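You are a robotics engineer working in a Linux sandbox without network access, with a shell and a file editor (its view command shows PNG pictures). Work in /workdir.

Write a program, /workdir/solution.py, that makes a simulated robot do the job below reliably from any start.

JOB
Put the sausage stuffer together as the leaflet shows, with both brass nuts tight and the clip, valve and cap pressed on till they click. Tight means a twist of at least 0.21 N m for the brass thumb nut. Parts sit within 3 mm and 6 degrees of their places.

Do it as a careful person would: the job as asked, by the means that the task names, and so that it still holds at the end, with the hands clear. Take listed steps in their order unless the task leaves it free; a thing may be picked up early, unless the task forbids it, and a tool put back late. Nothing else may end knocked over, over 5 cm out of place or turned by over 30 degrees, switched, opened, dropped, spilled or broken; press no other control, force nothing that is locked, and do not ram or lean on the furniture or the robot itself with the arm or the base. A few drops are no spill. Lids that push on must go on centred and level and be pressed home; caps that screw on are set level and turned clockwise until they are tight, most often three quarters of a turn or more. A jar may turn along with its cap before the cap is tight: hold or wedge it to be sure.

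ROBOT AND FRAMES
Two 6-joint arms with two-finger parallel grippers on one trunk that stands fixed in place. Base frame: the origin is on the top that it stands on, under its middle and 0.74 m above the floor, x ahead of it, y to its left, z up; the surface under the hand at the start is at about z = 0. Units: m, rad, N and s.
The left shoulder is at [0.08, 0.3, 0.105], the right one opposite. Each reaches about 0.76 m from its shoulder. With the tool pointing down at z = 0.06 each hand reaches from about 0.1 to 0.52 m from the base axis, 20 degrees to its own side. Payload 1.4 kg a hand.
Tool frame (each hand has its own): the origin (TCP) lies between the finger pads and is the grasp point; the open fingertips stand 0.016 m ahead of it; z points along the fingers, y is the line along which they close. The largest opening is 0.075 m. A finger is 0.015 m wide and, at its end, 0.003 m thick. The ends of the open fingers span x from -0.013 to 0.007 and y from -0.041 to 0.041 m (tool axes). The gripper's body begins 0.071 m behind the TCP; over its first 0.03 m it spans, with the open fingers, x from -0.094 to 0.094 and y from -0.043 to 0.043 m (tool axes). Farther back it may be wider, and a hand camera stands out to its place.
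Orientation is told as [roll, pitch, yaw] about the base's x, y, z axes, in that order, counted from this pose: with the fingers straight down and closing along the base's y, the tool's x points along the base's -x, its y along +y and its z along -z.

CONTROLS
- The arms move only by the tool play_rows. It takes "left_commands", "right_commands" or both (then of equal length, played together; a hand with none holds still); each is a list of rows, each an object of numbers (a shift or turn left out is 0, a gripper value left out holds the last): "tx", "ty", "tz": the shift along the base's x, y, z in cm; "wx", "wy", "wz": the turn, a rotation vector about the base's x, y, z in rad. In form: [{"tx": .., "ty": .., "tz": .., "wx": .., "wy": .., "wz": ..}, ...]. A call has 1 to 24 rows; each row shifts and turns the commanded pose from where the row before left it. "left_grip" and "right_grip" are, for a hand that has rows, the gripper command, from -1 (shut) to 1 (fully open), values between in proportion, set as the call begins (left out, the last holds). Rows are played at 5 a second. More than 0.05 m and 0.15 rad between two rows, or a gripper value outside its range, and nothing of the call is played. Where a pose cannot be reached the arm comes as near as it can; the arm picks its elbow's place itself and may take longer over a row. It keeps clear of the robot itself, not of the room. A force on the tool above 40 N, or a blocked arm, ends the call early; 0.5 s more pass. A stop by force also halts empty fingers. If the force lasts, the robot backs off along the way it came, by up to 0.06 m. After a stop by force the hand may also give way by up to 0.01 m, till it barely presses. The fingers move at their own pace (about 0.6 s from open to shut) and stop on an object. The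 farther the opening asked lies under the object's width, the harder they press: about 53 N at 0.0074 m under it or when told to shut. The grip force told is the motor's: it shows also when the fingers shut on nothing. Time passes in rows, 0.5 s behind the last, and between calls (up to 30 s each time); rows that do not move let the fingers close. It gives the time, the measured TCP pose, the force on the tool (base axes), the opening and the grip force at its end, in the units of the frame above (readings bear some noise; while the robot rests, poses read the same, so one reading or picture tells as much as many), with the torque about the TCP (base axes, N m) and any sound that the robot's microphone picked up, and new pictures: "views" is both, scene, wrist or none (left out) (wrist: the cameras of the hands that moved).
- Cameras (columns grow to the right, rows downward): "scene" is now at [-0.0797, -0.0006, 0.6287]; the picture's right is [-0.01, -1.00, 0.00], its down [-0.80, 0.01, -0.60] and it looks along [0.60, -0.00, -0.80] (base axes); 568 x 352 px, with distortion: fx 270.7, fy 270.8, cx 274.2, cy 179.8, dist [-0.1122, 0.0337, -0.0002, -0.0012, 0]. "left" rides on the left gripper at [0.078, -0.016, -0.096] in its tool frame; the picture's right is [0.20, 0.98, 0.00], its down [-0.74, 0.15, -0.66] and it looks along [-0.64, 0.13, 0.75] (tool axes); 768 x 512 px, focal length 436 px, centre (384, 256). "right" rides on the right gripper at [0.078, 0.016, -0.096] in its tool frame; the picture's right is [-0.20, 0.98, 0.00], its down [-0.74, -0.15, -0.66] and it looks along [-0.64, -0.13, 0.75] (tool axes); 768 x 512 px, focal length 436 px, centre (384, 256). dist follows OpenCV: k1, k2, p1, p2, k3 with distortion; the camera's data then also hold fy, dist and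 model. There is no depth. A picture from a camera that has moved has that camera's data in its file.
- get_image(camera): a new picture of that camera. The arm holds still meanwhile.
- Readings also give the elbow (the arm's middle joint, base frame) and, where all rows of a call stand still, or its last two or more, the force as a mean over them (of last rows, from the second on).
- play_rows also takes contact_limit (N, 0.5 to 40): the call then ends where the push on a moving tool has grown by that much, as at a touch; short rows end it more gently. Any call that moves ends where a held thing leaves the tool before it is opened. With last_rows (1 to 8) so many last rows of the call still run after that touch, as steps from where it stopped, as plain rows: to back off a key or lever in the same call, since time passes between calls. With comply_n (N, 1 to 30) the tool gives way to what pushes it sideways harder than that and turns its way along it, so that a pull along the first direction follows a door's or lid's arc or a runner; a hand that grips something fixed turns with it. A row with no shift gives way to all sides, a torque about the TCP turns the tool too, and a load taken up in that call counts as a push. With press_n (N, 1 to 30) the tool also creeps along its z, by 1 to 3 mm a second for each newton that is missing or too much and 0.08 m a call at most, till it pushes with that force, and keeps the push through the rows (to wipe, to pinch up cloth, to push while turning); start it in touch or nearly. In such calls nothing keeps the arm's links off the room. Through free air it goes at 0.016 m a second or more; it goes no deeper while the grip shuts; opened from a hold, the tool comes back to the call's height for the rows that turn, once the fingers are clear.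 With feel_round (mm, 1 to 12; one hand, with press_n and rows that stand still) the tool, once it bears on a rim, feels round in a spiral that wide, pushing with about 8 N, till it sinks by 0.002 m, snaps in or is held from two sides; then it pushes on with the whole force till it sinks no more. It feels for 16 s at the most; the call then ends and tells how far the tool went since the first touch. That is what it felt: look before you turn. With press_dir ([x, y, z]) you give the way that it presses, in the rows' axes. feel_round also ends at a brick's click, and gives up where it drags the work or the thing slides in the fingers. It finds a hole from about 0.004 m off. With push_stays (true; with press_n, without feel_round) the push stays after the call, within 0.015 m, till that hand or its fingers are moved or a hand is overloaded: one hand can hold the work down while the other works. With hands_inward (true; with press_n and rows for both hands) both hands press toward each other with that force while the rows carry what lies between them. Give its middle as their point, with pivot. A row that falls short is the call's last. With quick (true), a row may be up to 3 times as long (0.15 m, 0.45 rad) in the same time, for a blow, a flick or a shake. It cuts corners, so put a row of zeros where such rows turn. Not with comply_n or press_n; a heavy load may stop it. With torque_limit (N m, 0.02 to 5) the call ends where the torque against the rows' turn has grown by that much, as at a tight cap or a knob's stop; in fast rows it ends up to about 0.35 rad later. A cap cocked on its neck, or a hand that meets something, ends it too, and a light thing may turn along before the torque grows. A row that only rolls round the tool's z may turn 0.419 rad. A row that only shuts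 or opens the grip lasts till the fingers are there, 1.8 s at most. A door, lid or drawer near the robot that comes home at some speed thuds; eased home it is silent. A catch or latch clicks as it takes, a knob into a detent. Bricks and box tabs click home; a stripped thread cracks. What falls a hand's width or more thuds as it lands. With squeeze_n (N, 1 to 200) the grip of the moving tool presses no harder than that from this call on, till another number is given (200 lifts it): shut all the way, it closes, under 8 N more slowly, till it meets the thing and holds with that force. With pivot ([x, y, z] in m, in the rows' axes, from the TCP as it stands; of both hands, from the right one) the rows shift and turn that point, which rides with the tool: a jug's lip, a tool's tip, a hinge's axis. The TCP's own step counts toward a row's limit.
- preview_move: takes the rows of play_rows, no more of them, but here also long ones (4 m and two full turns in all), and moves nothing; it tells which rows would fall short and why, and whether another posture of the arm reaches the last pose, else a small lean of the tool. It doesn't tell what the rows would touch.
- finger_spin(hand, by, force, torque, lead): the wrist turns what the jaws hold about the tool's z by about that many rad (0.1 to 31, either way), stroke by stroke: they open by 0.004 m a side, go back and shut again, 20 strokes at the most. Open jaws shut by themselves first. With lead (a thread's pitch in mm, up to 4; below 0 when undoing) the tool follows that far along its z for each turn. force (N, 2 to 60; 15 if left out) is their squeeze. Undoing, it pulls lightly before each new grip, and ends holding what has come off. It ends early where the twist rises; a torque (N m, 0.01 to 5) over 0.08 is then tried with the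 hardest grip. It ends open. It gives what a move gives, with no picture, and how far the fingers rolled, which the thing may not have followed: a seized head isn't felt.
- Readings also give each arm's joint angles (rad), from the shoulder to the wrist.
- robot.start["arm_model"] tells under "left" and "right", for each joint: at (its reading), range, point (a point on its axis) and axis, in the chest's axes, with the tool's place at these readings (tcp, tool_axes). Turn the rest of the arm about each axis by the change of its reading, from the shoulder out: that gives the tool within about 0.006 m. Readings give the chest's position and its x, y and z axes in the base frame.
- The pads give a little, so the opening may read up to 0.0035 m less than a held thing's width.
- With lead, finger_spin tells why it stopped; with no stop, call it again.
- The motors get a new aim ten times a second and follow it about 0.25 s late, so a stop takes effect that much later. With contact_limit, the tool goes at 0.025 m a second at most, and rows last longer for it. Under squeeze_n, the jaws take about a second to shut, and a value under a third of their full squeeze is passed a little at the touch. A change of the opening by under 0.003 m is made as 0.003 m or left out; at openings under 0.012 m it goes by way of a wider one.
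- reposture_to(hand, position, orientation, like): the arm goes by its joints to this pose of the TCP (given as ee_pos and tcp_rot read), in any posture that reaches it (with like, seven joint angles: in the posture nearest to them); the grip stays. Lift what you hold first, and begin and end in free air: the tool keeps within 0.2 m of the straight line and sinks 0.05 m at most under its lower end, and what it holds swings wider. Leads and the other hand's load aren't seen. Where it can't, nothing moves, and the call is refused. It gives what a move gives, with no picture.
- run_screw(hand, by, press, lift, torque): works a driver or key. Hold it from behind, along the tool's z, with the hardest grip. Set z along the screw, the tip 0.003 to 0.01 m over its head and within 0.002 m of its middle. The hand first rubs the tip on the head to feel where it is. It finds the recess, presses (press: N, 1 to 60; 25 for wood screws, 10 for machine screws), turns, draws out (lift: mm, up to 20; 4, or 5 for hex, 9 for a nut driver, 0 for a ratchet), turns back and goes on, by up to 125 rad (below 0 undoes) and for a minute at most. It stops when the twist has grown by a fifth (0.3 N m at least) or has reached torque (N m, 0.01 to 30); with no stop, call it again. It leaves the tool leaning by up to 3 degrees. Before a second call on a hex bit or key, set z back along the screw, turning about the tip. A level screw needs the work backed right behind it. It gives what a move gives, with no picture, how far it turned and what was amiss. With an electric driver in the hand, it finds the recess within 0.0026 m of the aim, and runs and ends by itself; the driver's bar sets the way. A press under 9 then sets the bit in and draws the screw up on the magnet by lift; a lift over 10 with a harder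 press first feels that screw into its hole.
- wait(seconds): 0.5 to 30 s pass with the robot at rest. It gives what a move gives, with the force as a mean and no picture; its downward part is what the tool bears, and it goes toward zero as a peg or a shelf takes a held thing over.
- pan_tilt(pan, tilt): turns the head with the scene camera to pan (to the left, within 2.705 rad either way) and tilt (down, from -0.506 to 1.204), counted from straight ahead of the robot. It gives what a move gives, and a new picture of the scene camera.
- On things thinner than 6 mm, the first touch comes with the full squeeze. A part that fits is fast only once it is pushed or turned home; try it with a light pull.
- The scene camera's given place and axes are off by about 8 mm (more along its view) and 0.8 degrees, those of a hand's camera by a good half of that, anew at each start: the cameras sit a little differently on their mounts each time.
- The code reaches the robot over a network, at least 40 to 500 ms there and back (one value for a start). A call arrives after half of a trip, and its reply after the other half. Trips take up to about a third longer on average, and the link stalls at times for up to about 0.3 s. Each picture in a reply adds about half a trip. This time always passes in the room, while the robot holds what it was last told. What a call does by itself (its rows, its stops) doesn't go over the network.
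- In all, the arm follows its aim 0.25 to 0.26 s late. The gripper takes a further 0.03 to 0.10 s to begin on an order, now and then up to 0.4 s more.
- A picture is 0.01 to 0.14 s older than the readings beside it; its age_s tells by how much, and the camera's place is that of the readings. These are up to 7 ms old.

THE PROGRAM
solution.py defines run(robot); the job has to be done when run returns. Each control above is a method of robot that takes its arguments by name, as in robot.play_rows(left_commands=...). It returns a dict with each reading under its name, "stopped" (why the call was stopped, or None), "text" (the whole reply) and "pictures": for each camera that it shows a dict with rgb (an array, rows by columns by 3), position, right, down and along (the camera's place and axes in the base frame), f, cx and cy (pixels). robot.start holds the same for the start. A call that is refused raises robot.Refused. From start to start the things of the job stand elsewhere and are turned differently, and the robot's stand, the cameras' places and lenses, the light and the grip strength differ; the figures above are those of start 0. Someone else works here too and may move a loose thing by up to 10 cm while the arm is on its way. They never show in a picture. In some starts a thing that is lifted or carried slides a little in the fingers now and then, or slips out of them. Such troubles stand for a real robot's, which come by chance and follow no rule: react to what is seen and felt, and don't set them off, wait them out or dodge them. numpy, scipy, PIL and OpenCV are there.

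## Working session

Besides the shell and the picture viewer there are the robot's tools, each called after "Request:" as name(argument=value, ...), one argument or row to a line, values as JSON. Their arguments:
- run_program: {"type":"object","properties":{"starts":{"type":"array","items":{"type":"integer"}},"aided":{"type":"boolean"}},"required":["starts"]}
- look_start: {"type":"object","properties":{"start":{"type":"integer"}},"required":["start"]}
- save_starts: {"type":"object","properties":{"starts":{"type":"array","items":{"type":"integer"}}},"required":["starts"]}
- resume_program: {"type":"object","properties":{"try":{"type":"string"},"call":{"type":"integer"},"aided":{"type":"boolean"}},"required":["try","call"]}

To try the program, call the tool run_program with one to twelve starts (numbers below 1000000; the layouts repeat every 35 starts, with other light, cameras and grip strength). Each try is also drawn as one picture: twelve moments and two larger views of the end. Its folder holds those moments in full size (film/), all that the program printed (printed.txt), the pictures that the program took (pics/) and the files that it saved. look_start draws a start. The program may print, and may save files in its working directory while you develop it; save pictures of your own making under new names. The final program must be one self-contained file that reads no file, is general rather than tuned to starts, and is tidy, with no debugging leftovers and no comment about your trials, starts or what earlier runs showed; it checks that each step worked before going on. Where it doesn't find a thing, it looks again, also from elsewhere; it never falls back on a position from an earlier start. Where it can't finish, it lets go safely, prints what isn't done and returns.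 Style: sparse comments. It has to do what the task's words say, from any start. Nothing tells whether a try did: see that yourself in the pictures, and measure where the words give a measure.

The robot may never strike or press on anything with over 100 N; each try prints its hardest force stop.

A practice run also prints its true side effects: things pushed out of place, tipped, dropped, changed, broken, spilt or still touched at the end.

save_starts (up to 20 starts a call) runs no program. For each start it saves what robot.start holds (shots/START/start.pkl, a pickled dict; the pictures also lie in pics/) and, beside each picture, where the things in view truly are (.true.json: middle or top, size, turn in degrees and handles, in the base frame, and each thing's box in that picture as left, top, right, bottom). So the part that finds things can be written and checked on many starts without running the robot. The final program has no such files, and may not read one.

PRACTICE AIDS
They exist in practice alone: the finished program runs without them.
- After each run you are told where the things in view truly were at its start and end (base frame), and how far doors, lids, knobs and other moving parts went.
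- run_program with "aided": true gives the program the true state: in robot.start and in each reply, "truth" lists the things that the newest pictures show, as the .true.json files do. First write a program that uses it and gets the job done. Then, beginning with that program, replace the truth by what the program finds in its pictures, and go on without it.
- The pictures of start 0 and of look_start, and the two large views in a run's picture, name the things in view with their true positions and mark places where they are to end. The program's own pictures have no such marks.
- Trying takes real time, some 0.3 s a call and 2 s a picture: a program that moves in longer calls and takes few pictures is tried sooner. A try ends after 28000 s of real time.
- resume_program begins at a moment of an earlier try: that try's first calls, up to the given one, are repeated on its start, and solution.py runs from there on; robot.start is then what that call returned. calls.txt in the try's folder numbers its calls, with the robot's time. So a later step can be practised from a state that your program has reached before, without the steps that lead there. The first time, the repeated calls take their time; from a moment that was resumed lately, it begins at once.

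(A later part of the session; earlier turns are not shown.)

```bash
cd /workdir; cat src/e_filter.py src/f_vision.py
```

```text
# ---------------------------------------------------------------- what is believed about the world

STATES = 190


class Guess:
    """A pose, with the derivative of its twist by the errors that the filter tracks."""

    def __init__(self, T, J=None):
        self.T, self.J = T, np.zeros((6, STATES)) if J is None else J

    def __matmul__(self, other):
        other = other if isinstance(other, Guess) else Guess(other)
        return Guess(self.T @ other.T, adjoint(inv(other.T)) @ self.J + other.J)

    def inverse(self):
        return Guess(inv(self.T), -adjoint(self.T) @ self.J)


class Filter:
    """One Kalman filter over the arms' calibration and all poses."""

    def __init__(self):
        self.P, self.members, self.used = np.zeros((STATES, STATES)), [], 0

    def enrol(self, member, covariance):
        member.slot = slice(self.used, self.used + len(covariance))
        self.P[member.slot, member.slot] = covariance
        self.members.append(member)
        self.used = member.slot.stop

    def covariance(self, guess):
        return guess.J @ self.P @ guess.J.T

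    def remap(self, slot, rows, noise):
        F = np.eye(STATES)
        F[slot] = rows
        self.P = F @ self.P @ F.T
        self.P[slot, slot] += noise

    def absorb(self, guess, information, pull):
        """Takes in a measurement of a guess's twist, given in information form."""
        cross = self.P @ guess.J.T
        gain = cross @ inv(np.eye(6) + information @ guess.J @ cross)
        self.P -= gain @ information @ cross.T
        self.P = (self.P + self.P.T) / 2
        step = gain @ pull
        for member in self.members:
            member.correct(step[member.slot])

    def tie(self, guess, T, covariance):
        information = inv(covariance)
        self.absorb(guess, information, information @ twist_between(guess.T, T))


class Node:
    """An uncertain pose relative to a parent, or to the base frame."""

    def __init__(self, belief, T, covariance, parent=None):
        self.belief, self.local, self.parent = belief, T, parent
        belief.enrol(self, covariance)

    def correct(self, step):
        self.local = self.local @ nudge(step)

    def guess(self):
        own = Guess(self.local)
        own.J[:, self.slot] = np.eye(6)
        return self.parent.guess() @ own if self.parent else own

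    @property
    def T(self):
        return self.parent.T @ self.local if self.parent else self.local

    def loosen(self, covariance):
        self.belief.P[self.slot, self.slot] += covariance

    def put(self, guess, covariance, parent=None):
        relative = parent.guess().inverse() @ guess if parent else guess
        self.belief.remap(self.slot, relative.J, covariance)
        self.local, self.parent = relative.T, parent

    def rides_on(self, other):
        return self is other or (isinstance(self.parent, Node) and self.parent.rides_on(other)) or self.parent is other


class Calibration:
    """How an arm's true tool pose differs from its readings."""

    OFFSET, PLAY, SAG, BACKLASH, BUILD = slice(0, 6), slice(6, 12), slice(12, 18), slice(18, 24), slice(24, 36)
    PLAY_SIGMA = np.array([0.06, 0.07, 0.09, 0.12, 0.12, 0.15]) * DEG

    def __init__(self, belief, side, q):
        self.belief, self.side, self.q, self.slack, self.cached = belief, side, q, np.zeros(6), None
        self.values = np.r_[np.zeros(12), 0, 0.05, 0.3, 0.15, 0, 0, 0.08, 0.05, 0.03, 0.02, 0.07, 0.08, np.zeros(12)]
        self.values *= DEG
        belief.enrol(self, np.diag(np.r_[
            np.array([0.6, 0.6, 1.5, 2.2, 2.2, 2.2]) * DEG, self.PLAY_SIGMA,
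            np.array([0, 0.05, 0.3, 0.25, 0.3, 0, 0.04, 0.04, 0.04, 0.04, 0.04, 0.04]) * DEG,
            np.array([3, 3, 2, 1.5, 1.5, 1.5, 1.5, 1.5]) * MM, np.array([0.3, 0.3, 0.4, 0.4]) * DEG] ** 2))

    def correct(self, step):
        self.values += step
        self.cached = None

    def slack_at(self, q):
        return np.clip(self.slack + (q - self.q) / (0.1 * DEG), -1, 1)

    def moved_to(self, q):
        self.shake(np.exp(-abs(q - self.q) / 0.3 - norm(q - self.q) / 1.5))
        self.slack, self.q = self.slack_at(q), q

    def shake(self, kept):
        """Forgets part of the joints' play, which changes as they move or take a load."""
        slot = slice(self.slot.start + self.PLAY.start, self.slot.start + self.PLAY.stop)
        kept = np.broadcast_to(kept, 6)
        self.belief.remap(slot, np.eye(STATES)[slot] * kept[:, None], np.diag(self.PLAY_SIGMA ** 2 * (1 - kept ** 2)))
        self.values[self.PLAY] *= kept
        self.cached = None

    def bend(self):
        """Allows for the joints giving way while the tool bears on something."""
        slot = slice(self.slot.start + self.PLAY.start, self.slot.start + self.PLAY.stop)
        self.belief.P[slot, slot] += np.diag((2 * self.PLAY_SIGMA) ** 2)

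    def evaluate(self, q):
        x, slack = self.values, self.slack_at(q)
        load = gravity_torques(*chain(self.side, q)[:2])
        points, axes, T = chain(self.side, q + x[self.OFFSET] + x[self.PLAY] + x[self.SAG] * load
                                - x[self.BACKLASH] * slack)
        shifts = [EX, EY, EZ, *unit(np.diff(points[1:4], axis=0)), *T[:3, :3].T]
        hinges = [*zip(points, axes), (points[0], EX), (points[0], EY), (points[5], T[:3, 0]), (points[5], T[:3, 1])]
        twists = adjoint(inv(T)) @ np.array([np.r_[np.cross(p, a), a] for p, a in hinges]
                                            + [np.r_[d, 0, 0, 0] for d in shifts]).T
        joints, build = twists[:, :6], np.c_[twists[:, 10:], twists[:, 6:10]]
        guess = Guess(T @ nudge(build @ x[self.BUILD]))
        guess.J[:, self.slot] = np.c_[joints, joints, joints * load, -joints * slack, build]
        return guess

    def guess(self):
        self.cached = self.cached or self.evaluate(self.q)
        return self.cached

    @property
    def T(self):
        return self.guess().T

    def reading_for(self, T):
        wanted, q = inverse(self.side, T), self.q
        for _ in range(4):
            q = q + wanted - inverse(self.side, self.evaluate(q).T)
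        return q

    def room(self, q):
        """How far true joint angles are from the nearest limit."""
        q = q - self.values[self.OFFSET]
        return np.minimum(q - LOW - STRETCH, HIGH - q).min(-1)


# ---------------------------------------------------------------- pictures

# Each material's mean and deviation in (red - green, green - blue, brightness), as logarithms relative to the table
PALETTE = {RED: ((0.7, -0.11, -0.15), (0.12, 0.05, 0.3)), STEEL: ((-0.14, -0.14, 0.2), (0.05, 0.05, 0.4)),
           MEAT: ((0.24, -0.12, 0), (0.11, 0.04, 0.33)), WHITE: ((-0.18, -0.165, 0.58), (0.035, 0.04, 0.3)),
           BLUE: ((-0.42, -0.55, -0.12), (0.18, 0.15, 0.3)), BRASS: ((0.11, 0.75, -0.3), (0.09, 0.22, 0.42)),
           BLACK: ((-0.11, -0.13, -0.75), (0.07, 0.08, 0.28)), WOOD: ((0.02, 0.13, 0.38), (0.04, 0.06, 0.22)),
           PAPER: ((-0.17, -0.15, 0.4), (0.04, 0.045, 0.3)), TABLE: ((0.01, 0.01, -0.1), (0.04, 0.045, 0.27))}
TABLE_TONE = np.log([113, 87, 64])
BINS, PAD = 8, 70
RIB_STEP, RIBS_MIDDLE, RIBS_LENGTH = 0.8 * MM, 69.5 * MM, 97 * MM


def tint(tones):
    red, green, blue = np.moveaxis(tones, -1, 0)
    return np.stack([red - green, green - blue, (red + green + blue) / 3], -1)


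class Picture:
    def __init__(self, data):
        self.rgb = np.ascontiguousarray(data['rgb'], np.uint8)
        u, _, vt = np.linalg.svd(np.array([data['right'], data['down'], data['along']]).T)
        self.told = pose(data['position'], u @ vt)
        self.size = np.array(self.rgb.shape[1::-1])
        self.f, self.c = data['f'], np.array([data['cx'], data['cy']]) - 0.5
        self.valid, self.coarseness = np.ones(self.rgb.shape[:2], np.uint8), 1
        if data.get('dist') is not None:
            K = np.array([[self.f, 0, self.c[0]], [0, data.get('fy', self.f), self.c[1]], [0, 0, 1]])
            self.f, self.size, self.coarseness = self.f * 2, np.array([1300, 800]), 2
            self.c = (self.size - 1) / 2
            ideal = np.array([[self.f, 0, self.c[0]], [0, self.f, self.c[1]], [0, 0, 1]])
            maps = cv2.initUndistortRectifyMap(K, np.asarray(data['dist'], float), None, ideal,
                                               tuple(self.size), cv2.CV_32FC1)
            self.rgb = cv2.remap(self.rgb, *maps, cv2.INTER_CUBIC, borderMode=cv2.BORDER_REPLICATE)
            self.valid = cv2.remap(self.valid, *maps, cv2.INTER_NEAREST)
        self.valid[:4] = self.valid[-4:] = self.valid[:, :4] = self.valid[:, -4:] = 0
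        self.smooth = cv2.GaussianBlur(self.rgb.astype(np.float32), (0, 0), 0.7)
        self.tones = np.log(self.smooth + 10)
        self.table_tone = TABLE_TONE

    def project(self, points):
        return points[..., :2] / np.maximum(points[..., 2:], 1e-3) * self.f + self.c

    def rays(self, pixels):
        pixels = np.asarray(pixels, float)
        return np.concatenate([(pixels - self.c) / self.f, np.ones_like(pixels[..., :1])], -1)

    def at(self, image, pixels):
        index = np.clip(np.round(pixels), 0, self.size - 1).astype(int)
        return image[index[..., 1], index[..., 0]]

    def contains(self, pixels):
        return self.at(self.valid, pixels) > 0

    def pixel_motion(self, T, points):
        """Pixels that points of a body move by, for each component of the body's twist."""
        p = apply(T, points)
        z = np.maximum(p[:, 2], 0.02)[:, None, None]
        g = self.f / z * (T[:2, :3] - p[:, :2, None] / z * T[2, :3])
        return np.concatenate([g, np.cross(points[:, None], g)], -1)

    def discs(self, centres, radii):
        mask, ahead = np.zeros(self.size[::-1] // 2, np.uint8), centres[:, 2] > radii
        for centre, radius in zip(centres[ahead], radii[ahead]):
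            size = self.f * radius * norm(centre) / centre[2] ** 2
            cv2.circle(mask, np.round(self.project(centre) / 2).astype(int).tolist(), int(size / 2) + 1, 1, -1)
        return mask > 0

    def silhouette(self, mesh, T, colours=None):
        mask = np.zeros(self.size[::-1] // 2, np.uint8)
        corners = apply(T, mesh.quads if colours is None else mesh.quads[np.isin(mesh.colours, colours)])
        corners = corners[(corners[..., 2] > 0.01).all(1)]
        for quad in np.round(self.project(corners) / 2 - 0.25).astype(np.int32):
            cv2.fillConvexPoly(mask, quad, 1)
        return cv2.dilate(mask, np.ones((3, 3))) > 0

    def half_size_index(self, points):
        x, y = np.moveaxis(np.clip(self.project(points) // 2, 0, self.size // 2 - 1).astype(int), -1, 0)
        return y, x

    def material_at(self, material, points):
        return self.materials[(material, *self.half_size_index(points))]

    def blank(self, mask):
        """Stops the colours under a half-size mask from speaking for anything."""
        self.cues[BINS:, PAD:-PAD, PAD:-PAD][:, mask] = 0.1

    def materials(self):
        """For each material, how well each pixel's colour speaks for it; at half size."""
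        colour = tint(cv2.resize(self.tones, tuple(self.size // 2), interpolation=cv2.INTER_AREA) - self.table_tone)
        odds = np.array([(1 + (((colour - mean) / width) ** 2).sum(-1) / 6) ** -4.5 / np.prod(width)
                         for mean, width in (PALETTE[k] for k in range(HOLE))], np.float32)
        odds[TABLE] *= 4
        pale = odds[[STEEL, WHITE, PAPER]].max(0)
        rivals = odds.sum(0) - odds[[STEEL, WHITE, PAPER]].sum(0) + pale + 1
        odds[STEEL] = pale
        odds[[WHITE, PAPER]] *= 2
        return np.minimum(odds / rivals, 1)

    def cues(self):
        """Half-size, padded maps of steps in tone by their direction, then those of the materials."""
        gx, gy = (cv2.Sobel(self.tones, -1, *order) / 8 for order in ((1, 0), (0, 1)))
        xx, xy, yy = ((a * b).sum(2) for a, b in ((gx, gx), (gx, gy), (gy, gy)))
        maps = []
        for angle in np.arange(BINS) * 2 * np.pi / BINS:
            g = np.maximum(1.5 * ((xx - yy) * np.float32(np.cos(angle)) + 2 * xy * np.float32(np.sin(angle)))
                           - 0.5 * (xx + yy), 0)
            g = cv2.dilate(g / (g + 0.002), np.ones((3, 3)))
            maps.append(cv2.GaussianBlur(cv2.resize(g, tuple(self.size // 2), interpolation=cv2.INTER_AREA), (0, 0), 0.8))
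        return np.pad(np.r_[maps, self.materials], ((0, 0), (PAD, PAD), (PAD, PAD)), constant_values=0.3)


class Camera(Node):
    """A camera's uncertain place, and the tone in which it shows the bare table."""

    def __init__(self, belief, T, covariance, parent=None):
        super().__init__(belief, T, covariance, parent)
        self.samples, self.table_tone = [], TABLE_TONE

    def balance(self, picture, covered=None):
        """Gives a picture the commonest tone that the ground, where not covered, has had in the first pictures."""
        if len(self.samples) < 20:
            ground = np.stack(np.meshgrid(np.arange(0.05, 0.58, 0.008), np.arange(-0.5, 0.5, 0.008), 0), -1)
            points = apply(inv(picture.told), ground.reshape(-1, 3))
            points = points if covered is None else points[~covered[picture.half_size_index(points)]]
            pixels = picture.project(points)
            self.samples.append(picture.at(picture.tones, pixels[picture.contains(pixels)]))
            tones, self.table_tone = np.concatenate(self.samples), TABLE_TONE
            for width in (0.15, 0.1, 0.07, 0.05, 0.05, 0.05):
                weight = np.exp(-(norm(tint(tones - self.table_tone) / (1, 1, 6)) / width) ** 2 / 2)
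                self.table_tone = (weight @ tones + 10 * TABLE_TONE) / (weight.sum() + 10)
        picture.table_tone = self.table_tone


def hidden(points, blockers, slack=1.5 * MM):
    """Which points in a camera's frame lie behind one of the (mesh, pose) blockers."""
    behind = np.zeros(len(points), bool)
    for mesh, T in blockers:
        behind |= mesh.first_hit(T, points / points[:, 2:]) < points[:, 2] - slack
    return behind


class Edges:
    """Sample points on the lines that one body shows in a picture."""

    def __init__(self, picture, mesh, T, blockers, anywhere=False):
        spacing = np.clip(picture.f * mesh.radius / max(norm(apply(T, mesh.centre)), 0.05) / 20, 2, 7)
        index = mesh.outline(inv(T)[:3, 3])
        ends = apply(T, mesh.ends[index])
        length = np.minimum(norm(np.diff(picture.project(ends), axis=1)[:, 0]), 1200)
        count = np.where((ends[..., 2] > 0.02).all(1), np.maximum(np.round(length / spacing), 1), 0).astype(int)
        k = np.repeat(np.arange(len(index)), count)
        t = (np.arange(len(k)) - np.repeat(np.cumsum(count) - count, count) + 0.5) / count[k]
        p = ends[k, 0] + (ends[k, 1] - ends[k, 0]) * t[:, None]
        keep = picture.contains(picture.project(p)) | anywhere
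        k, p = k[keep], p[keep]
        normal = unit(np.cross(ends[k, 0], ends[k, 1])[:, :2])
        aside = np.c_[normal, np.zeros(len(p))] * p[:, 2:] / picture.f
        behind_itself = hidden(np.r_[p + 0.4 * aside, p - 0.4 * aside], [(mesh, T)]).reshape(2, -1).all(0)
        keep = ~behind_itself & ~hidden(np.r_[p + 2.5 * aside, p - 2.5 * aside], blockers).reshape(2, -1).any(0)
        self.points, self.normal, self.pixels = apply(inv(T), p[keep]), normal[keep], picture.project(p[keep])
        self.length = (length[k] / count[k])[keep]
        self.length /= self.crowding(spacing)

    def crowding(self, spacing):
        """How many lines run through each sample, so that coinciding ones count once."""
        i, j = cKDTree(self.pixels).query_pairs(2.5 * spacing, output_type='ndarray').T
        i, j = np.r_[i, j], np.r_[j, i]
        d = self.pixels[i] - self.pixels[j]
        nearness = np.exp(-((d / spacing) ** 2).sum(1) / 2 - ((d * self.normal[i]).sum(1) / 1.2) ** 2 / 2)
        total = self.length + np.bincount(i, nearness * self.length[j], len(self.length))
        return np.maximum(total / (2.5 * spacing), 1)

    def search(self, picture, reach):
        """Finds the strongest steps in tone along each sample's normal."""
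        along = self.normal[:, ::-1] * [1, -1]
        s = np.arange(-reach - 1.5, reach + 1.6, 0.5)
        across = self.pixels[:, None] + s[:, None] * self.normal[:, None]
        tones = sum(cv2.remap(picture.smooth, (across + o * along[:, None]).astype(np.float32), None, cv2.INTER_LINEAR,
                              borderMode=cv2.BORDER_REPLICATE) for o in (-1.5, 0, 1.5)) / 3
        slope = tones[:, 2:] - tones[:, :-2]
        grey = slope.mean(2, keepdims=True)
        g = np.sqrt(grey[..., 0] ** 2 + 2.0 * ((slope - grey) ** 2).sum(2))
        left, mid, right = g[:, :-2], g[:, 1:-1], g[:, 2:]
        peak = np.where((mid > left) & (mid >= right), mid, 0) / (tones[:, 2:-2].mean(2) + 25)
        best = np.argsort(-peak, 1)[:, :4]
        left, mid, right, self.strength = (np.take_along_axis(v, best, 1) for v in (left, mid, right, peak))
        offset = s[2:-2][best] + 0.25 * (left - right) / np.minimum(left - 2 * mid + right, -1e-9) * (self.strength > 0)
        self.found = offset + (self.pixels * self.normal).sum(1)[:, None]

    def residuals(self, picture, T, scale):
        """Distance of each sample to its likeliest step, and how far to trust it."""
        r = self.found - (picture.project(apply(T, self.points)) * self.normal).sum(1)[:, None]
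        trust = self.strength ** 2 / (self.strength ** 2 + 0.03 ** 2) / (1 + (r / scale) ** 2) ** 2
        best = np.argmax(trust * np.sqrt(self.strength), 1)[:, None]
        return np.take_along_axis(r, best, 1)[:, 0], np.take_along_axis(trust, best, 1)[:, 0]


def showing_patches(picture, shape, T, blockers):
    """Surface points in view, with their material and the pixels that each covers."""
    points, normals, colours = shape.patches
    p = apply(T, points)
    facing = -(normals @ T[:3, :3].T * unit(p)).sum(1)
    k = np.flatnonzero((facing > 0.15) & (colours != HOLE) & (p[:, 2] > 0.02) & picture.contains(picture.project(p)))
    k = k[~hidden(p[k], [(shape.mesh, T), *blockers])]
    return points[k], colours[k], facing[k] * (picture.f * shape.mesh.radius / 12 / p[k, 2]) ** 2


def even_draw(weights, count):
    return np.searchsorted(np.cumsum(weights), (np.arange(count) + 0.5) / count * weights.sum())


class Template:
    """A body's edges and colours as a list of lookups in a picture's cue maps."""

    def __init__(self, picture, shape, T, blockers, count=120):
        edges = Edges(picture, shape.mesh, T, blockers)
        patches, colours, areas = showing_patches(picture, shape, T, blockers)
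        self.usable = edges.length.sum() > 25 and len(patches) > 3
        if self.usable:
            e, c = even_draw(edges.length, count), even_draw(areas * np.where(colours == STEEL, 0.3, 1), count // 2)
            bins = np.round(np.arctan2(edges.normal[e, 1], edges.normal[e, 0]) / np.pi * BINS).astype(int) % BINS
            self.points, self.maps = np.r_[edges.points[e], patches[c]], np.r_[bins, BINS + colours[c]]

    def scores(self, picture, T, reach):
        """The match at each shift by two pixels, up to reach such steps either way."""
        spots = np.round(picture.project(apply(T, self.points)) / 2 - 0.25).astype(int) + PAD - reach
        spots = np.clip(spots, 0, picture.size // 2 + 2 * PAD - 2 * reach - 1)
        return sum(picture.cues[m, y:y + 2 * reach + 1, x:x + 2 * reach + 1]
                   for m, (x, y) in zip(self.maps, spots)) / len(spots)


class Sighting:
    """A body's pose in a camera's frame, fitted to its edges from a first guess and under a prior."""

    def __init__(self, picture, shape, prior, covariance, blockers, start, reach):
        self.T, self.merit = start, -1.0
        self.support = self.colour = self.length = self.surprise = self.latitude = 0.0
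        firmness = inv(covariance + spread(0.02, 0.02))
        for reach in [r for r in (10, 6) if r <= reach] + [3.5, 2.5]:
            edges = Edges(picture, shape.mesh, self.T, blockers)
            if edges.length.sum() < 25:
                return
            edges.search(picture, reach)
            for _ in range(4):
                r, trust = edges.residuals(picture, self.T, 0.4 * reach)
                J = np.einsum('ni,nij->nj', edges.normal, picture.pixel_motion(self.T, edges.points))
                J[:, 5] *= not shape.round
                weighted = J.T * trust * edges.length / 4
                information, pull = weighted @ J, weighted @ r
                error = twist_between(prior, self.T)
                self.T = self.T @ nudge(np.linalg.solve(information + firmness, pull - firmness @ error))
        self.edges, self.length = edges, edges.length.sum()
        self.support = trust @ edges.length / self.length
        self.surprise = error @ firmness @ error
        damping = inv(np.eye(6) + information @ self.model_error(picture, shape, edges))
        self.information, self.pull = damping @ information, damping @ (pull + information @ error)
        patches, colours, areas = showing_patches(picture, shape, self.T, blockers)
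        if len(patches):
            areas = areas * np.where(colours == STEEL, 0.3, 1)
            self.colour = picture.material_at(colours, apply(self.T, patches)) @ areas / areas.sum()
        self.merit = self.support + 0.3 * self.colour - 0.004 * self.surprise

    @property
    def evidence(self):
        return self.length * (self.support + 0.2 * self.colour - 0.3) - 0.5 * self.surprise

    def model_error(self, picture, shape, edges):
        """What no number of edge samples averages out; blur mostly falsifies the distance, most of all a rod's."""
        middle = edges.points.mean(0)
        sight = middle - inv(self.T)[:3, 3]
        pixel, size = norm(sight) / picture.f, max(norm(edges.points - middle).mean(), 3 * MM)
        bias = shape.glare + 0.2 * pixel
        error = np.diag(np.r_[[0.4 * shape.glare + 0.2 * pixel] * 3, [bias / size] * 3] ** 2)
        error[:3, :3] += np.outer(sight, sight) * (bias / size) ** 2
        girth = shape.corners[:, 0].max()
        if shape.mesh.radius > 5 * girth:
            for twist in (np.r_[sight, 0, 0, 0], np.r_[0, 0, 0, np.cross(sight, EZ)] / (2 * size)):
                error += np.outer(twist, twist) * (bias / girth) ** 2
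        lever = adjoint(pose(middle))
        return lever @ error @ lever.T


def sight(picture, shape, prior, covariance, blockers):
    """Searches a picture for a body within the uncertainty of its pose; None if it is out of view."""
    template = Template(picture, shape, prior, blockers)
    if not template.usable:
        return None
    motion = picture.pixel_motion(prior, template.points)
    if shape.round:
        motion[..., 5] = 0

    def blur(C):
        return np.sqrt(np.einsum('nij,jk,nik->n', motion, C, motion).mean())

    starts, width = [prior], blur(covariance)
    if width > 2.5:
        shift = motion.mean(0)
        shift_covariance = shift @ covariance @ shift.T + np.eye(2)
        gain = covariance @ shift.T @ inv(shift_covariance)
        rest = covariance - gain @ shift @ covariance
        reach = int(min(1.7 * np.sqrt(np.linalg.eigvalsh(shift_covariance)[1]) + 2, PAD - 5))
        shifts = 2.0 * np.stack(np.meshgrid(*[np.arange(-reach, reach + 1)] * 2), -1)
        penalty = 0.004 * np.einsum('yxi,ij,yxj->yx', shifts, inv(shift_covariance), shifts)
        rng, found, seeds, scale = np.random.default_rng(0), [], np.zeros((1, 6)), 1
        while not found or scale * blur(rest) > 1.5:
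            draws = rng.multivariate_normal(np.zeros(6), rest, int(min(2 * blur(rest) ** 2 + 1, 80)), 'ignore')
            draws[0] = 0
            for draw in scale * draws + np.resize(seeds, draws.shape):
                draw[5] *= not shape.round
                scores = template.scores(picture, prior @ nudge(draw), reach) - penalty
                found.append((scores.max(), draw, gain @ shifts.reshape(-1, 2)[scores.argmax()]))
            found.sort(key=lambda item: -item[0])
            seeds, scale = np.array([draw for _, draw, _ in found[:5]]), scale / 2
        starts = [prior @ nudge(draw + twist) for _, draw, twist in found[:3]]
    reach = 10 if width > 12 else 6 if width > 1.2 else 0
    best = max((Sighting(picture, shape, prior, covariance, blockers, start, reach) for start in starts),
               key=lambda seen: seen.merit)
    best.latitude = np.clip((width - 4) / 10, 0, 1)
    return best


def rib_marks(picture, points):
    """Along rows of points that lie RIB_STEP apart: from 1 where ribs like the rod's show to -1 where none do."""
    pixels = picture.project(points).astype(np.float32)
    tone = cv2.remap(picture.tones[..., 1], pixels, None, cv2.INTER_LINEAR, borderMode=cv2.BORDER_REPLICATE)
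    ripple = tone - cv2.blur(tone, (7, 1))
    before, after = np.roll(ripple, 3, 1), np.roll(ripple, -3, 1)
    alike, power = (cv2.blur(v, (7, 1)) for v in (before * after, (before ** 2 + after ** 2) / 2))
    return np.clip(4 * alike / (power + 0.025 ** 2) - 1.2, -1, 1) * picture.contains(pixels)


def rod_slip(picture, T, pivot, hinge, blockers):
    """How the ribs show a rod to have swung about a hinge and, from close by, to have slid; None if it has not."""
    heights, close = np.arange(-0.02, 0.16, RIB_STEP), norm(apply(T, pivot)) < 0.16
    angles, offsets = np.meshgrid(np.arange(-44, 45, 2), np.arange(-9, 10, 3), indexing='ij')
    swings = np.array([pose(pivot + offset * MM * np.cross(hinge, EZ), rot(angle * DEG * hinge)) @ pose(-pivot)
                       for angle, offset in zip(angles.flat, offsets.flat)])
    feet, axes = (T @ swings)[:, None, :3, 3], (T @ swings)[:, None, :3, 2]
    lines = feet + heights[:, None] * axes - 5 * MM * unit(np.cross(axes, np.cross(feet, axes)))
    marks = ndimage.uniform_filter1d(rib_marks(picture, lines).reshape(*angles.shape, -1), 3, axis=1)
    costs = (abs(angles) * (0.8 if close else 0.25) + abs(offsets)) * MM
    best = (np.maximum(marks, 0).sum(2) * RIB_STEP - costs).argmax()

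    def ribs(k, slides):
        shown = marks.reshape(angles.size, -1)[k] * ~hidden(lines[k], blockers)
        return (abs(heights - slides[:, None] - RIBS_MIDDLE) < RIBS_LENGTH / 2) @ shown * RIB_STEP

    slides = np.arange(-30, 31) * MM * close
    scores, present = ribs(best, slides) - 0.2 * abs(slides), ribs(costs.argmin(), np.zeros(1))[0]
    note('ribs', angles.flat[best], offsets.flat[best], slides[scores.argmax()] / MM, scores.max() / MM, present / MM)
    if scores.max() > max(0.015, present / 0.7, present + costs.flat[best] + (0.004 if close else 0.02)):
        return swings[best] @ pose(slides[scores.argmax()] * EZ)
    return None
```

```bash
cd /workdir; cat src/h_world.py src/k_steps.py
```

```text
# ---------------------------------------------------------------- the scene

KINDS = ('frame', 'leaflet', 'board', 'barrel', 'yoke', 'piston', 'crank', 'pan', 'horn', 'clip', 'rod', 'cap',
         'nut', 'nut', 'valve')
LEAST_SUPPORT = dict(rod=0.3, barrel=0.38, pan=0.38, crank=0.38, nut=0.38, leaflet=0.35)
LEAST_COLOUR = dict(rod=0, barrel=0.05, pan=0, crank=0.1)
FAR = 0.06
RIVAL_SLACK, RIVAL_MARGIN = ((3, 3, 0.3), (0.4, 0.4, 8)), 28
CRUISING_FLOOR, CLUTTER_HEIGHT, TALL_HEIGHT, TABLE_DEPTH, GROUND_CELL = 0.035, 0.032, 0.28, 0.735, 0.01
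GROUND = np.stack(np.meshgrid(np.arange(0, 80), np.arange(-75, 76), 0, indexing='ij'), -1)[:, :, 0] * GROUND_CELL
PARKED = np.array([-0.5, -0.35, 1.2, 1.2, 1.57, 0])


def loaded_hand(opening, load):
    balls = hand_balls(round(opening / MM))
    return balls if load is None else np.r_[balls, np.c_[load, np.full(len(load), 1.5 * MM)]]


def ground_value(grid, points):
    cells = np.clip(np.round((points[..., :2] - GROUND[0, 0, :2]) / GROUND_CELL), 0, np.array(grid.shape) - 1).astype(int)
    return grid[cells[..., 0], cells[..., 1]]


def upright_spread(T, shape, shift, turn):
    """A twist covariance from deviations along and about the base's axes, at a body's middle."""
    A = adjoint(inv(T) @ pose(apply(T, shape.mesh.centre)))
    return A @ spread(shift, turn) @ A.T


class Body(Node):
    def __init__(self, belief, kind):
        super().__init__(belief, np.eye(4), spread(1, 1))
        self.kind, self.shape, self.known, self.fitted = kind, shapes()[kind], False, False
        self.origin, self.step, self.inspections, self.locked = None, None, 0, False
        self.rivals, self.sights, self.ghosts, self.glimpses = [], [], [], []

    @property
    def middle(self):
        return apply(self.T, self.shape.mesh.centre)

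    def upright_spread(self, shift, turn):
        return upright_spread(self.T, self.shape, shift, turn)

    def shows_in(self, seen, share=1.0):
        least = share * LEAST_SUPPORT.get(self.kind, 0.42) + 0.13 * seen.latitude
        return (seen.support >= least and seen.surprise < 28 * share ** 4
                and (self.parent is not None or seen.support > 0.6 or seen.colour >= LEAST_COLOUR.get(self.kind, 0.2)))

    @property
    def doubtful(self):
        """Whether it has yet to be reviewed from another side, or might lie in another way."""
        twice = any(a @ b < np.cos(20 * DEG) for a, b in itertools.combinations(self.sights, 2))
        return self.kind != 'leaflet' and self.parent is None and (bool(self.rivals) or not twice)

    def covers(self, spot):
        return self.kind != 'board' and norm((apply(self.T, self.shape.cloud) - spot)[:, :2]).min() < 0.015

    def lose(self):
        self.put(self.guess(), 0)
        self.known, self.rivals, self.sights, self.glimpses, self.inspections = False, [], [], [], 0

    def set_down(self, T, shift, turn):
        self.put(Guess(T), 0)
        self.loosen(self.upright_spread(shift, turn))
        self.known = True


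class World:
    def __init__(self, robot):
        self.robot, self.belief, self.step, self.daring = robot, Filter(), None, 0
        self.arms = [Arm(self, name, robot.start) for name in ('left', 'right')]
        self.head = Camera(self.belief, Picture(robot.start['pictures']['scene']).told, spread(8, 0.8))
        self.bodies = [Body(self.belief, kind) for kind in KINDS]
        self.relief, self.paper = np.zeros(GROUND.shape[:2]), np.zeros(GROUND.shape[:2], bool)
        self.unseen, self.clutter = np.ones_like(self.relief), np.ones_like(self.relief)
        self.parts = [body for body in self.bodies if body.kind not in ('leaflet', 'board')]
        self.mishaps, self.searched = [], []

    def __getitem__(self, kind):
        return self.bodies[KINDS.index(kind)]

    @property
    def known(self):
        return [body for body in self.bodies if body.known]

    def riders(self, body):
        return [other for other in self.known if other is not body and other.rides_on(body)]

    @property
    def midline(self):
        return self['frame'].known * self['frame'].middle[1]

    @property
    def floor(self):
        """How high the hands keep on their ways: above all that has not been found."""
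        heights = [body.shape.corners[:, 2].max() + 0.02 for body in self.bodies
                   if not body.known and body.kind != 'leaflet']
        return max([CRUISING_FLOOR, *heights])

    def other(self, arm):
        return self.arms[arm is self.arms[0]]

    def call(self, control, **arguments):
        try:
            reply = getattr(self.robot, control)(**arguments)
        except self.robot.Refused as refusal:
            raise Trouble(f'{control} was refused: {refusal}')
        if 'time_s' in reply:
            for arm in self.arms:
                arm.read(reply)
        if self.step and re.search('heard:.*(click|snap)', reply['text']):
            self.step.clicked = self.step.clicks and self.step.tried
        return reply

    def blockers(self, camera, *but):
        """The meshes that may hide things from a camera, posed in its frame."""
        items = [(hand_mesh(arm.gap_mm), arm.T) for arm in self.arms]
        items += [(body.shape.mesh, body.T) for body in self.known if body not in but]
        view = inv(camera)
        return [(mesh, view @ T) for mesh, T in items]

    def find_mount(self, arm, data):
        """Finds where a hand's camera sits, from the fingers that it shows."""
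        picture = Picture(data)
        arm.camera.balance(picture, picture.silhouette(hand_mesh(arm.gap_mm), inv(arm.camera.local)))
        fingers = Shape(finger_lofts(arm.width, np.r_[[0.7 * FINGER[0] + 0.3 * FINGER[1]], FINGER[1:]]))
        guess = arm.camera.guess().inverse() @ arm.calibration.guess()
        seen = sight(picture, fingers, guess.T, self.belief.covariance(guess), [])
        if seen and seen.support > 0.3:
            self.belief.absorb(guess, seen.information, seen.pull)

    def picture(self, arm):
        picture = Picture(self.call('get_image', camera=arm.name)['pictures'][arm.name])
        arm.moved_to(picture.told @ inv(arm.told_mount))
        hand = picture.silhouette(hand_mesh(arm.gap_mm), inv(arm.camera.local))
        arm.camera.balance(picture, hand)
        if not arm.held:
            picture.blank(hand)
        return picture

    def sight(self, picture, camera, body, shift=np.eye(4), slack=0):
        guess = camera.guess().inverse() @ body.guess() @ shift
        return sight(picture, body.shape, guess.T, self.belief.covariance(guess) + slack, self.blockers(camera.T, body))

    def upsets(self, body):
        """The ways in which a body may have moved unnoticed, each as a shift and a covariance."""
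        still = np.eye(4)
        for arm in self.arms:
            if body is arm.held:
                slides = [(pose(-drop * MM * body.T[2, :3]), body.upright_spread(0.5, 1) + arm.sliding(2, 5))
                          for drop in (-10, -5, 5, 10, 15, 21)]
                return [(still, body.upright_spread(3, 8)), *slides,
                        (still, body.upright_spread(1, 3) + arm.sliding(12, 20))]
        if body.parent is None:
            return [(still, body.upright_spread((6, 6, 0.3), (0.5, 0.5, 6)))]
        return [] if body.locked else [(still, body.upright_spread(3, 4))]

    def measure(self, picture, camera, body, in_focus):
        """Fits a body in a picture and takes the result in. Gives whether it was seen."""
        seen, upset = self.sight(picture, camera, body), None
        if seen is None or 0 < seen.length < (40 if in_focus else 120):
            return False
        there, held = body.shows_in(seen), isinstance(body.parent, Calibration)
        if in_focus and (not there or held and seen.support < 0.6):
            there = there or body.shows_in(seen, 0.8)
            bar = seen.merit + (0.05 if not (there and held) else 0.25 if body.kind == 'rod' else 0.16)
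            size = picture.f * body.shape.mesh.radius / norm(body.middle - camera.T[:3, 3])
            ample = max(min(2.5 * size, 250), 0.7 * seen.length)
            for way in self.upsets(body):
                other = self.sight(picture, camera, body, *way)
                if other and other.length > ample and body.shows_in(other) and other.merit > bar:
                    seen, upset, bar, there = other, way, other.merit + 0.01, True
        note('      saw' if there else '      MISSED', body.kind, seen, bool(upset), in_focus)
        if upset:
            body.put(body.guess() @ upset[0], upset[1], body.parent)
        if there:
            self.belief.absorb(camera.guess().inverse() @ body.guess(), seen.information, seen.pull)
        return there

    def follow_ribs(self, picture, camera, rod):
        arm = self.arms[self.arms[1].held is rod]
        slip = rod_slip(picture, inv(camera.T) @ rod.T, arm.grasped, rod.local[1, :3], self.blockers(camera.T, rod))
        if slip is not None:
            note('RIBS', twist_between(np.eye(4), slip))
            rod.put(rod.guess() @ slip, arm.sliding(2, 5), rod.parent)
            arm.grasped = np.minimum(apply(inv(slip), arm.grasped)[2], 0.126) * EZ

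    def reconsider(self, picture, camera, body):
        """Weighs the rival ways in which a body may lie and drops the worst. Gives whether another has won."""
        guess, blockers, ways = camera.guess().inverse() @ body.guess(), self.blockers(camera.T, body), []
        for lead, relative in [(0, np.eye(4)), *body.rivals]:
            prior = guess @ relative
            covariance = self.belief.covariance(prior) + upright_spread(body.T @ relative, body.shape, *RIVAL_SLACK)
            seen = (len(body.rivals) < 5 and sight(picture, body.shape, prior.T, covariance, blockers)
                    or Sighting(picture, body.shape, prior.T, covariance, blockers, prior.T, 10))
            ways.append((lead + seen.evidence, relative, seen))
        own, kept = ways[0], []
        for way in sorted(ways, key=lambda way: -way[0]):
            if all(body.shape.angle_between(way[2].T, other[2].T) > 12 * DEG for other in kept):
                kept.append(own if body.shape.angle_between(way[2].T, own[2].T) < 12 * DEG else way)
        top, relative, seen = kept[0]
        if camera is self.head:
            kept = [(max(score, top - RIVAL_MARGIN / 2), T, fit) for score, T, fit in kept]
        elif not body.shows_in(seen):
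            return False
        body.rivals = [(score - top, inv(relative) @ T) for score, T, _ in kept[1:] if score > top - RIVAL_MARGIN]
        note('rivals', body.kind, 'switched' * (seen is not own[2]), [int(way[0] - top) for way in kept[1:4]], len(body.rivals))
        if seen is not own[2]:
            body.put(body.guess() @ relative, 0)
            body.loosen(body.upright_spread(*RIVAL_SLACK))
        return seen is not own[2]

    def vacated(self, picture, camera, body):
        """Whether bare table shows where a loose body should be."""
        guess = camera.guess().inverse() @ body.guess()
        if body.parent or body.kind == 'rod' or np.trace(self.belief.covariance(guess)[:3, :3]) > body.shape.mesh.radius ** 2 / 3:
            return False
        points, colours, areas = showing_patches(picture, body.shape, guess.T, self.blockers(camera.T, body))
        areas = areas * (colours == body.shape.key)
        bare = picture.material_at(TABLE, apply(guess.T, points))
        return (areas.sum() > 50 and len(points) > 0.12 * len(body.shape.patches[0])
                and bare @ areas > (0.45 if body.kind in ('frame', 'board') else 0.75) * areas.sum())

    def lose(self, body):
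        note('LOST', body.kind)
        if not body.known:
            return
        if body.doubtful:
            body.ghosts.append(body.middle)
        self.unseen = np.maximum(self.unseen, 0.03 + np.exp(-(norm(GROUND - body.middle) / 0.15) ** 2))
        self.searched = [item for item in self.searched if norm(item[0] - body.middle) > 0.15]
        body.lose()

    def look(self, arm, *focus):
        """Takes a picture, updates all that it shows and gives the bodies that were found."""
        self.latest = picture = self.picture(arm)
        for held in (a.held for a in self.arms if a.held):
            held.loosen(spread(0.2, (0.25, 0.25, 1.5 if held.kind == 'piston' else 0.25)))
            if held.kind == 'rod':
                self.follow_ribs(picture, arm.camera, held)
        found = set()
        for body in sorted(self.known, key=lambda body: (body.kind == 'leaflet', bool(body.rivals), body.kind == 'board')):
            if body.kind == 'leaflet' and not found:
                break
            there = self.measure(picture, arm.camera, body, body in focus)
            if body.rivals and self.reconsider(picture, arm.camera, body):
                there = self.measure(picture, arm.camera, body, body in focus)
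            if there:
                found.add(body)
        for body in self.known:
            twins = [other for other in self.known if other.kind == body.kind and other is not body
                     and norm(other.middle - body.middle) < 0.012 and body.parent is None]
            if twins or body not in found and self.vacated(picture, arm.camera, body):
                self.lose(body)
        return found

    def altitude(self, tools, opening, load=None):
        """How far a hand and its load are above the table and its clutter."""
        balls = placed_balls(tools, loaded_hand(opening, load))
        return (balls[..., 2] - balls[..., 3] - ground_value(self.relief, balls)).min(-1)

    def clearance(self, arm, tools, opening, load=None, ignore=(), others=None, taper=0.0, berth=0.03):
        """The least gap that an arm, its hand and its load leave at each tool pose; wide gaps count as FAR.

        With a taper, gaps count for less the farther they are from the fingertips, as a turn of the tool uses them up.
        """
        if len(tools) > 60:
            return np.concatenate([self.clearance(arm, batch, opening, load, ignore, others, taper, berth)
                                   for batch in np.array_split(tools, len(tools) // 50 + 1)])
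        angles, hand = inverse(arm.side, tools), loaded_hand(opening, load)
        balls = np.concatenate([placed_balls(tools, hand), link_balls(arm.side, angles)[:, 2:]], 1)
        weights = 1 / (1 + taper * np.clip(np.r_[norm(hand[:, :3]), np.ones(16)] - 0.02, 0, 0.1))
        centres, radii = np.ascontiguousarray(np.moveaxis(balls[..., :3], -1, 0)), balls[..., 3]
        lows, highs = centres - radii, centres + radii
        coarse = np.flatnonzero((hand[:, 3] > 5 * MM) | (np.arange(len(hand)) % 8 == 0))
        guard = guard_gap(arm.side, angles, balls[:, coarse], balls[:, -12:]) + 0.012
        gap = np.min([np.full(len(tools), FAR), (lows[2] * weights).min(1), TABLE_DEPTH - highs[0].max(1),
                      np.maximum(0.22 * guard, guard - 0.021),
                      *(0.2 * norm((angles - q) * JOINT_WEIGHT) - 0.02 for q in arm.barred + arm.crowded)], 0)

        def near(points, margin):
            low, high = points.min(0)[:, None] - margin, points.max(0)[:, None] + margin
            rows = np.flatnonzero(((bounds[1] > low) & (bounds[0] < high)).all(0))
            i, j = np.nonzero(((highs[:, rows] > low[..., None]) & (lows[:, rows] < high[..., None])).all(0))
            return rows[i], j

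        bounds, other = (lows.min(2), highs.max(2)), self.other(arm)
        others = np.array([other.T] if others is None else others)
        for theirs in (link_balls(other.side, inverse(other.side, others)).reshape(-1, 4),
                       placed_balls(others, hand_balls(other.gap_mm)).reshape(-1, 4)):
            i, j = near(theirs[:, :3], theirs[:, 3].max() + berth + 0.025)
            d, k = cKDTree(theirs[:, :3]).query(centres[:, i, j].T, distance_upper_bound=0.12 + berth)
            np.minimum.at(gap, i, d - radii[i, j] - np.r_[theirs[:, 3], 0][k] - berth)
        for body in self.bodies:
            if body.known and body not in ignore and body.parent is not arm.calibration:
                T = body.T
                i, j = near(apply(T, body.shape.corners), 0.025)
                if len(i):
                    d = body.shape.distance(apply(inv(T), centres[:, i, j].T)) - radii[i, j]
                    np.minimum.at(gap, i, (d - (0.004 if body.kind == 'leaflet' else 0)) * weights[j])
        return gap


# ---------------------------------------------------------------- the leaflet

class Step:
    """A part's seat on its parent, how far out of it the two first meet (mm) and the push that sends it home (N)."""

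    def __init__(self, name, body, parent, seat, entry, push=0, way_out=EZ, clicks=False, aside=0, bearing=8,
                 askew=5.5):
        self.name, self.body, self.parent, self.push, self.clicks = name, body, parent, push, clicks
        self.local, self.entry, self.way_out = pose(np.multiply(seat, MM)), entry * MM, way_out
        self.nose, self.tried, self.clicked = way_out * (body.shape.mesh.vertices @ way_out).min(), False, False
        self.forward, self.bearing, self.askew, body.step = aside * MM, bearing, askew * DEG, self

    @property
    def seat(self):
        return self.parent.T @ self.local

    @property
    def out(self):
        return self.parent.T[:3, :3] @ self.way_out

    @property
    def aside(self):
        """How far to the front the part is first aimed, where a step in the seat guides it back."""
        return -self.forward * self.seat[:3, 1]

    @property
    def rise(self):
        return self.out * (self.entry + 0.012)

    @property
    def height(self):
        return (self.body.T - self.seat)[:3, 3] @ self.out

    @property
    def turn(self):
        """Of the turns that leave the part alike, the one that it has on its seat."""
        alike = self.body.shape.alike
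        return alike[np.einsum('nij,ij->n', alike[:, :3, :3], (inv(self.seat) @ self.body.T)[:3, :3]).argmax()]

    def error(self):
        """How far the part is from its seat, as a twist in the seat's axes."""
        twist = twist_between(self.seat, self.body.T @ inv(self.turn))
        twist[5] *= not self.body.shape.round
        return twist

    @property
    def dip(self):
        return min(self.entry - 1.5 * MM, 4 * MM)

    @property
    def in_line(self):
        error = self.error() * (1, 1, 1, 1, 1, self.body.kind != 'piston')
        return norm(np.cross(error[:3], self.way_out)) < 5 * MM and norm(error[3:]) < 15 * DEG

    @property
    def engaged(self):
        return self.in_line and -6 * MM < self.height < self.entry - 0.6 * self.dip

    def lock(self):
        """Takes in that the part has clicked onto its seat."""
        self.body.put(self.parent.guess() @ (self.local @ self.turn), spread(0.3, 0.7), self.parent)
        self.body.known = self.body.locked = True

    def seated(self):
        error = self.error()
        return (norm(np.cross(error[:3], self.way_out)) < 2.5 * MM and self.height < min(2.5 * MM, self.entry / 3)
                and norm(error[3:]) < self.askew)


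def leaflet_steps(world):
    frame, barrel, piston, yoke, rod = (world[kind] for kind in ('frame', 'barrel', 'piston', 'yoke', 'rod'))
    nuts = [body for body in world.bodies if body.kind == 'nut']
    return [Step('drip pan', world['pan'], frame, (0, -115, 14), 3.2, askew=2),
            Step('barrel', barrel, frame, (0, 0, 14), 12),
            Step('horn', world['horn'], barrel, (0, -46, 23.3), 34, aside=1.5, bearing=6),
            Step('clip', world['clip'], barrel, (0, -48.5, 32.2), 8.9, 32, clicks=True),
            Step('piston', piston, barrel, (0, 0, 73), 22, 12, askew=3),
            Step('valve', world['valve'], piston, VENT, 4.8, 32, clicks=True),
            Step('yoke', yoke, frame, (0, 0, 143.8), 27.2),
            Step('first nut', nuts[0], frame, (-70, 0, 153.6), 17.7),
            Step('second nut', nuts[1], frame, (70, 0, 153.6), 17.7),
            Step('rod', rod, yoke, (0, 0, -44.5), 89.5),
            Step('cap', world['cap'], rod, (0, 0, 119), 10.5, 32, clicks=True),
            Step('crank', world['crank'], yoke, (16, -43.9, 28.2), 24, way_out=-EY)]
```

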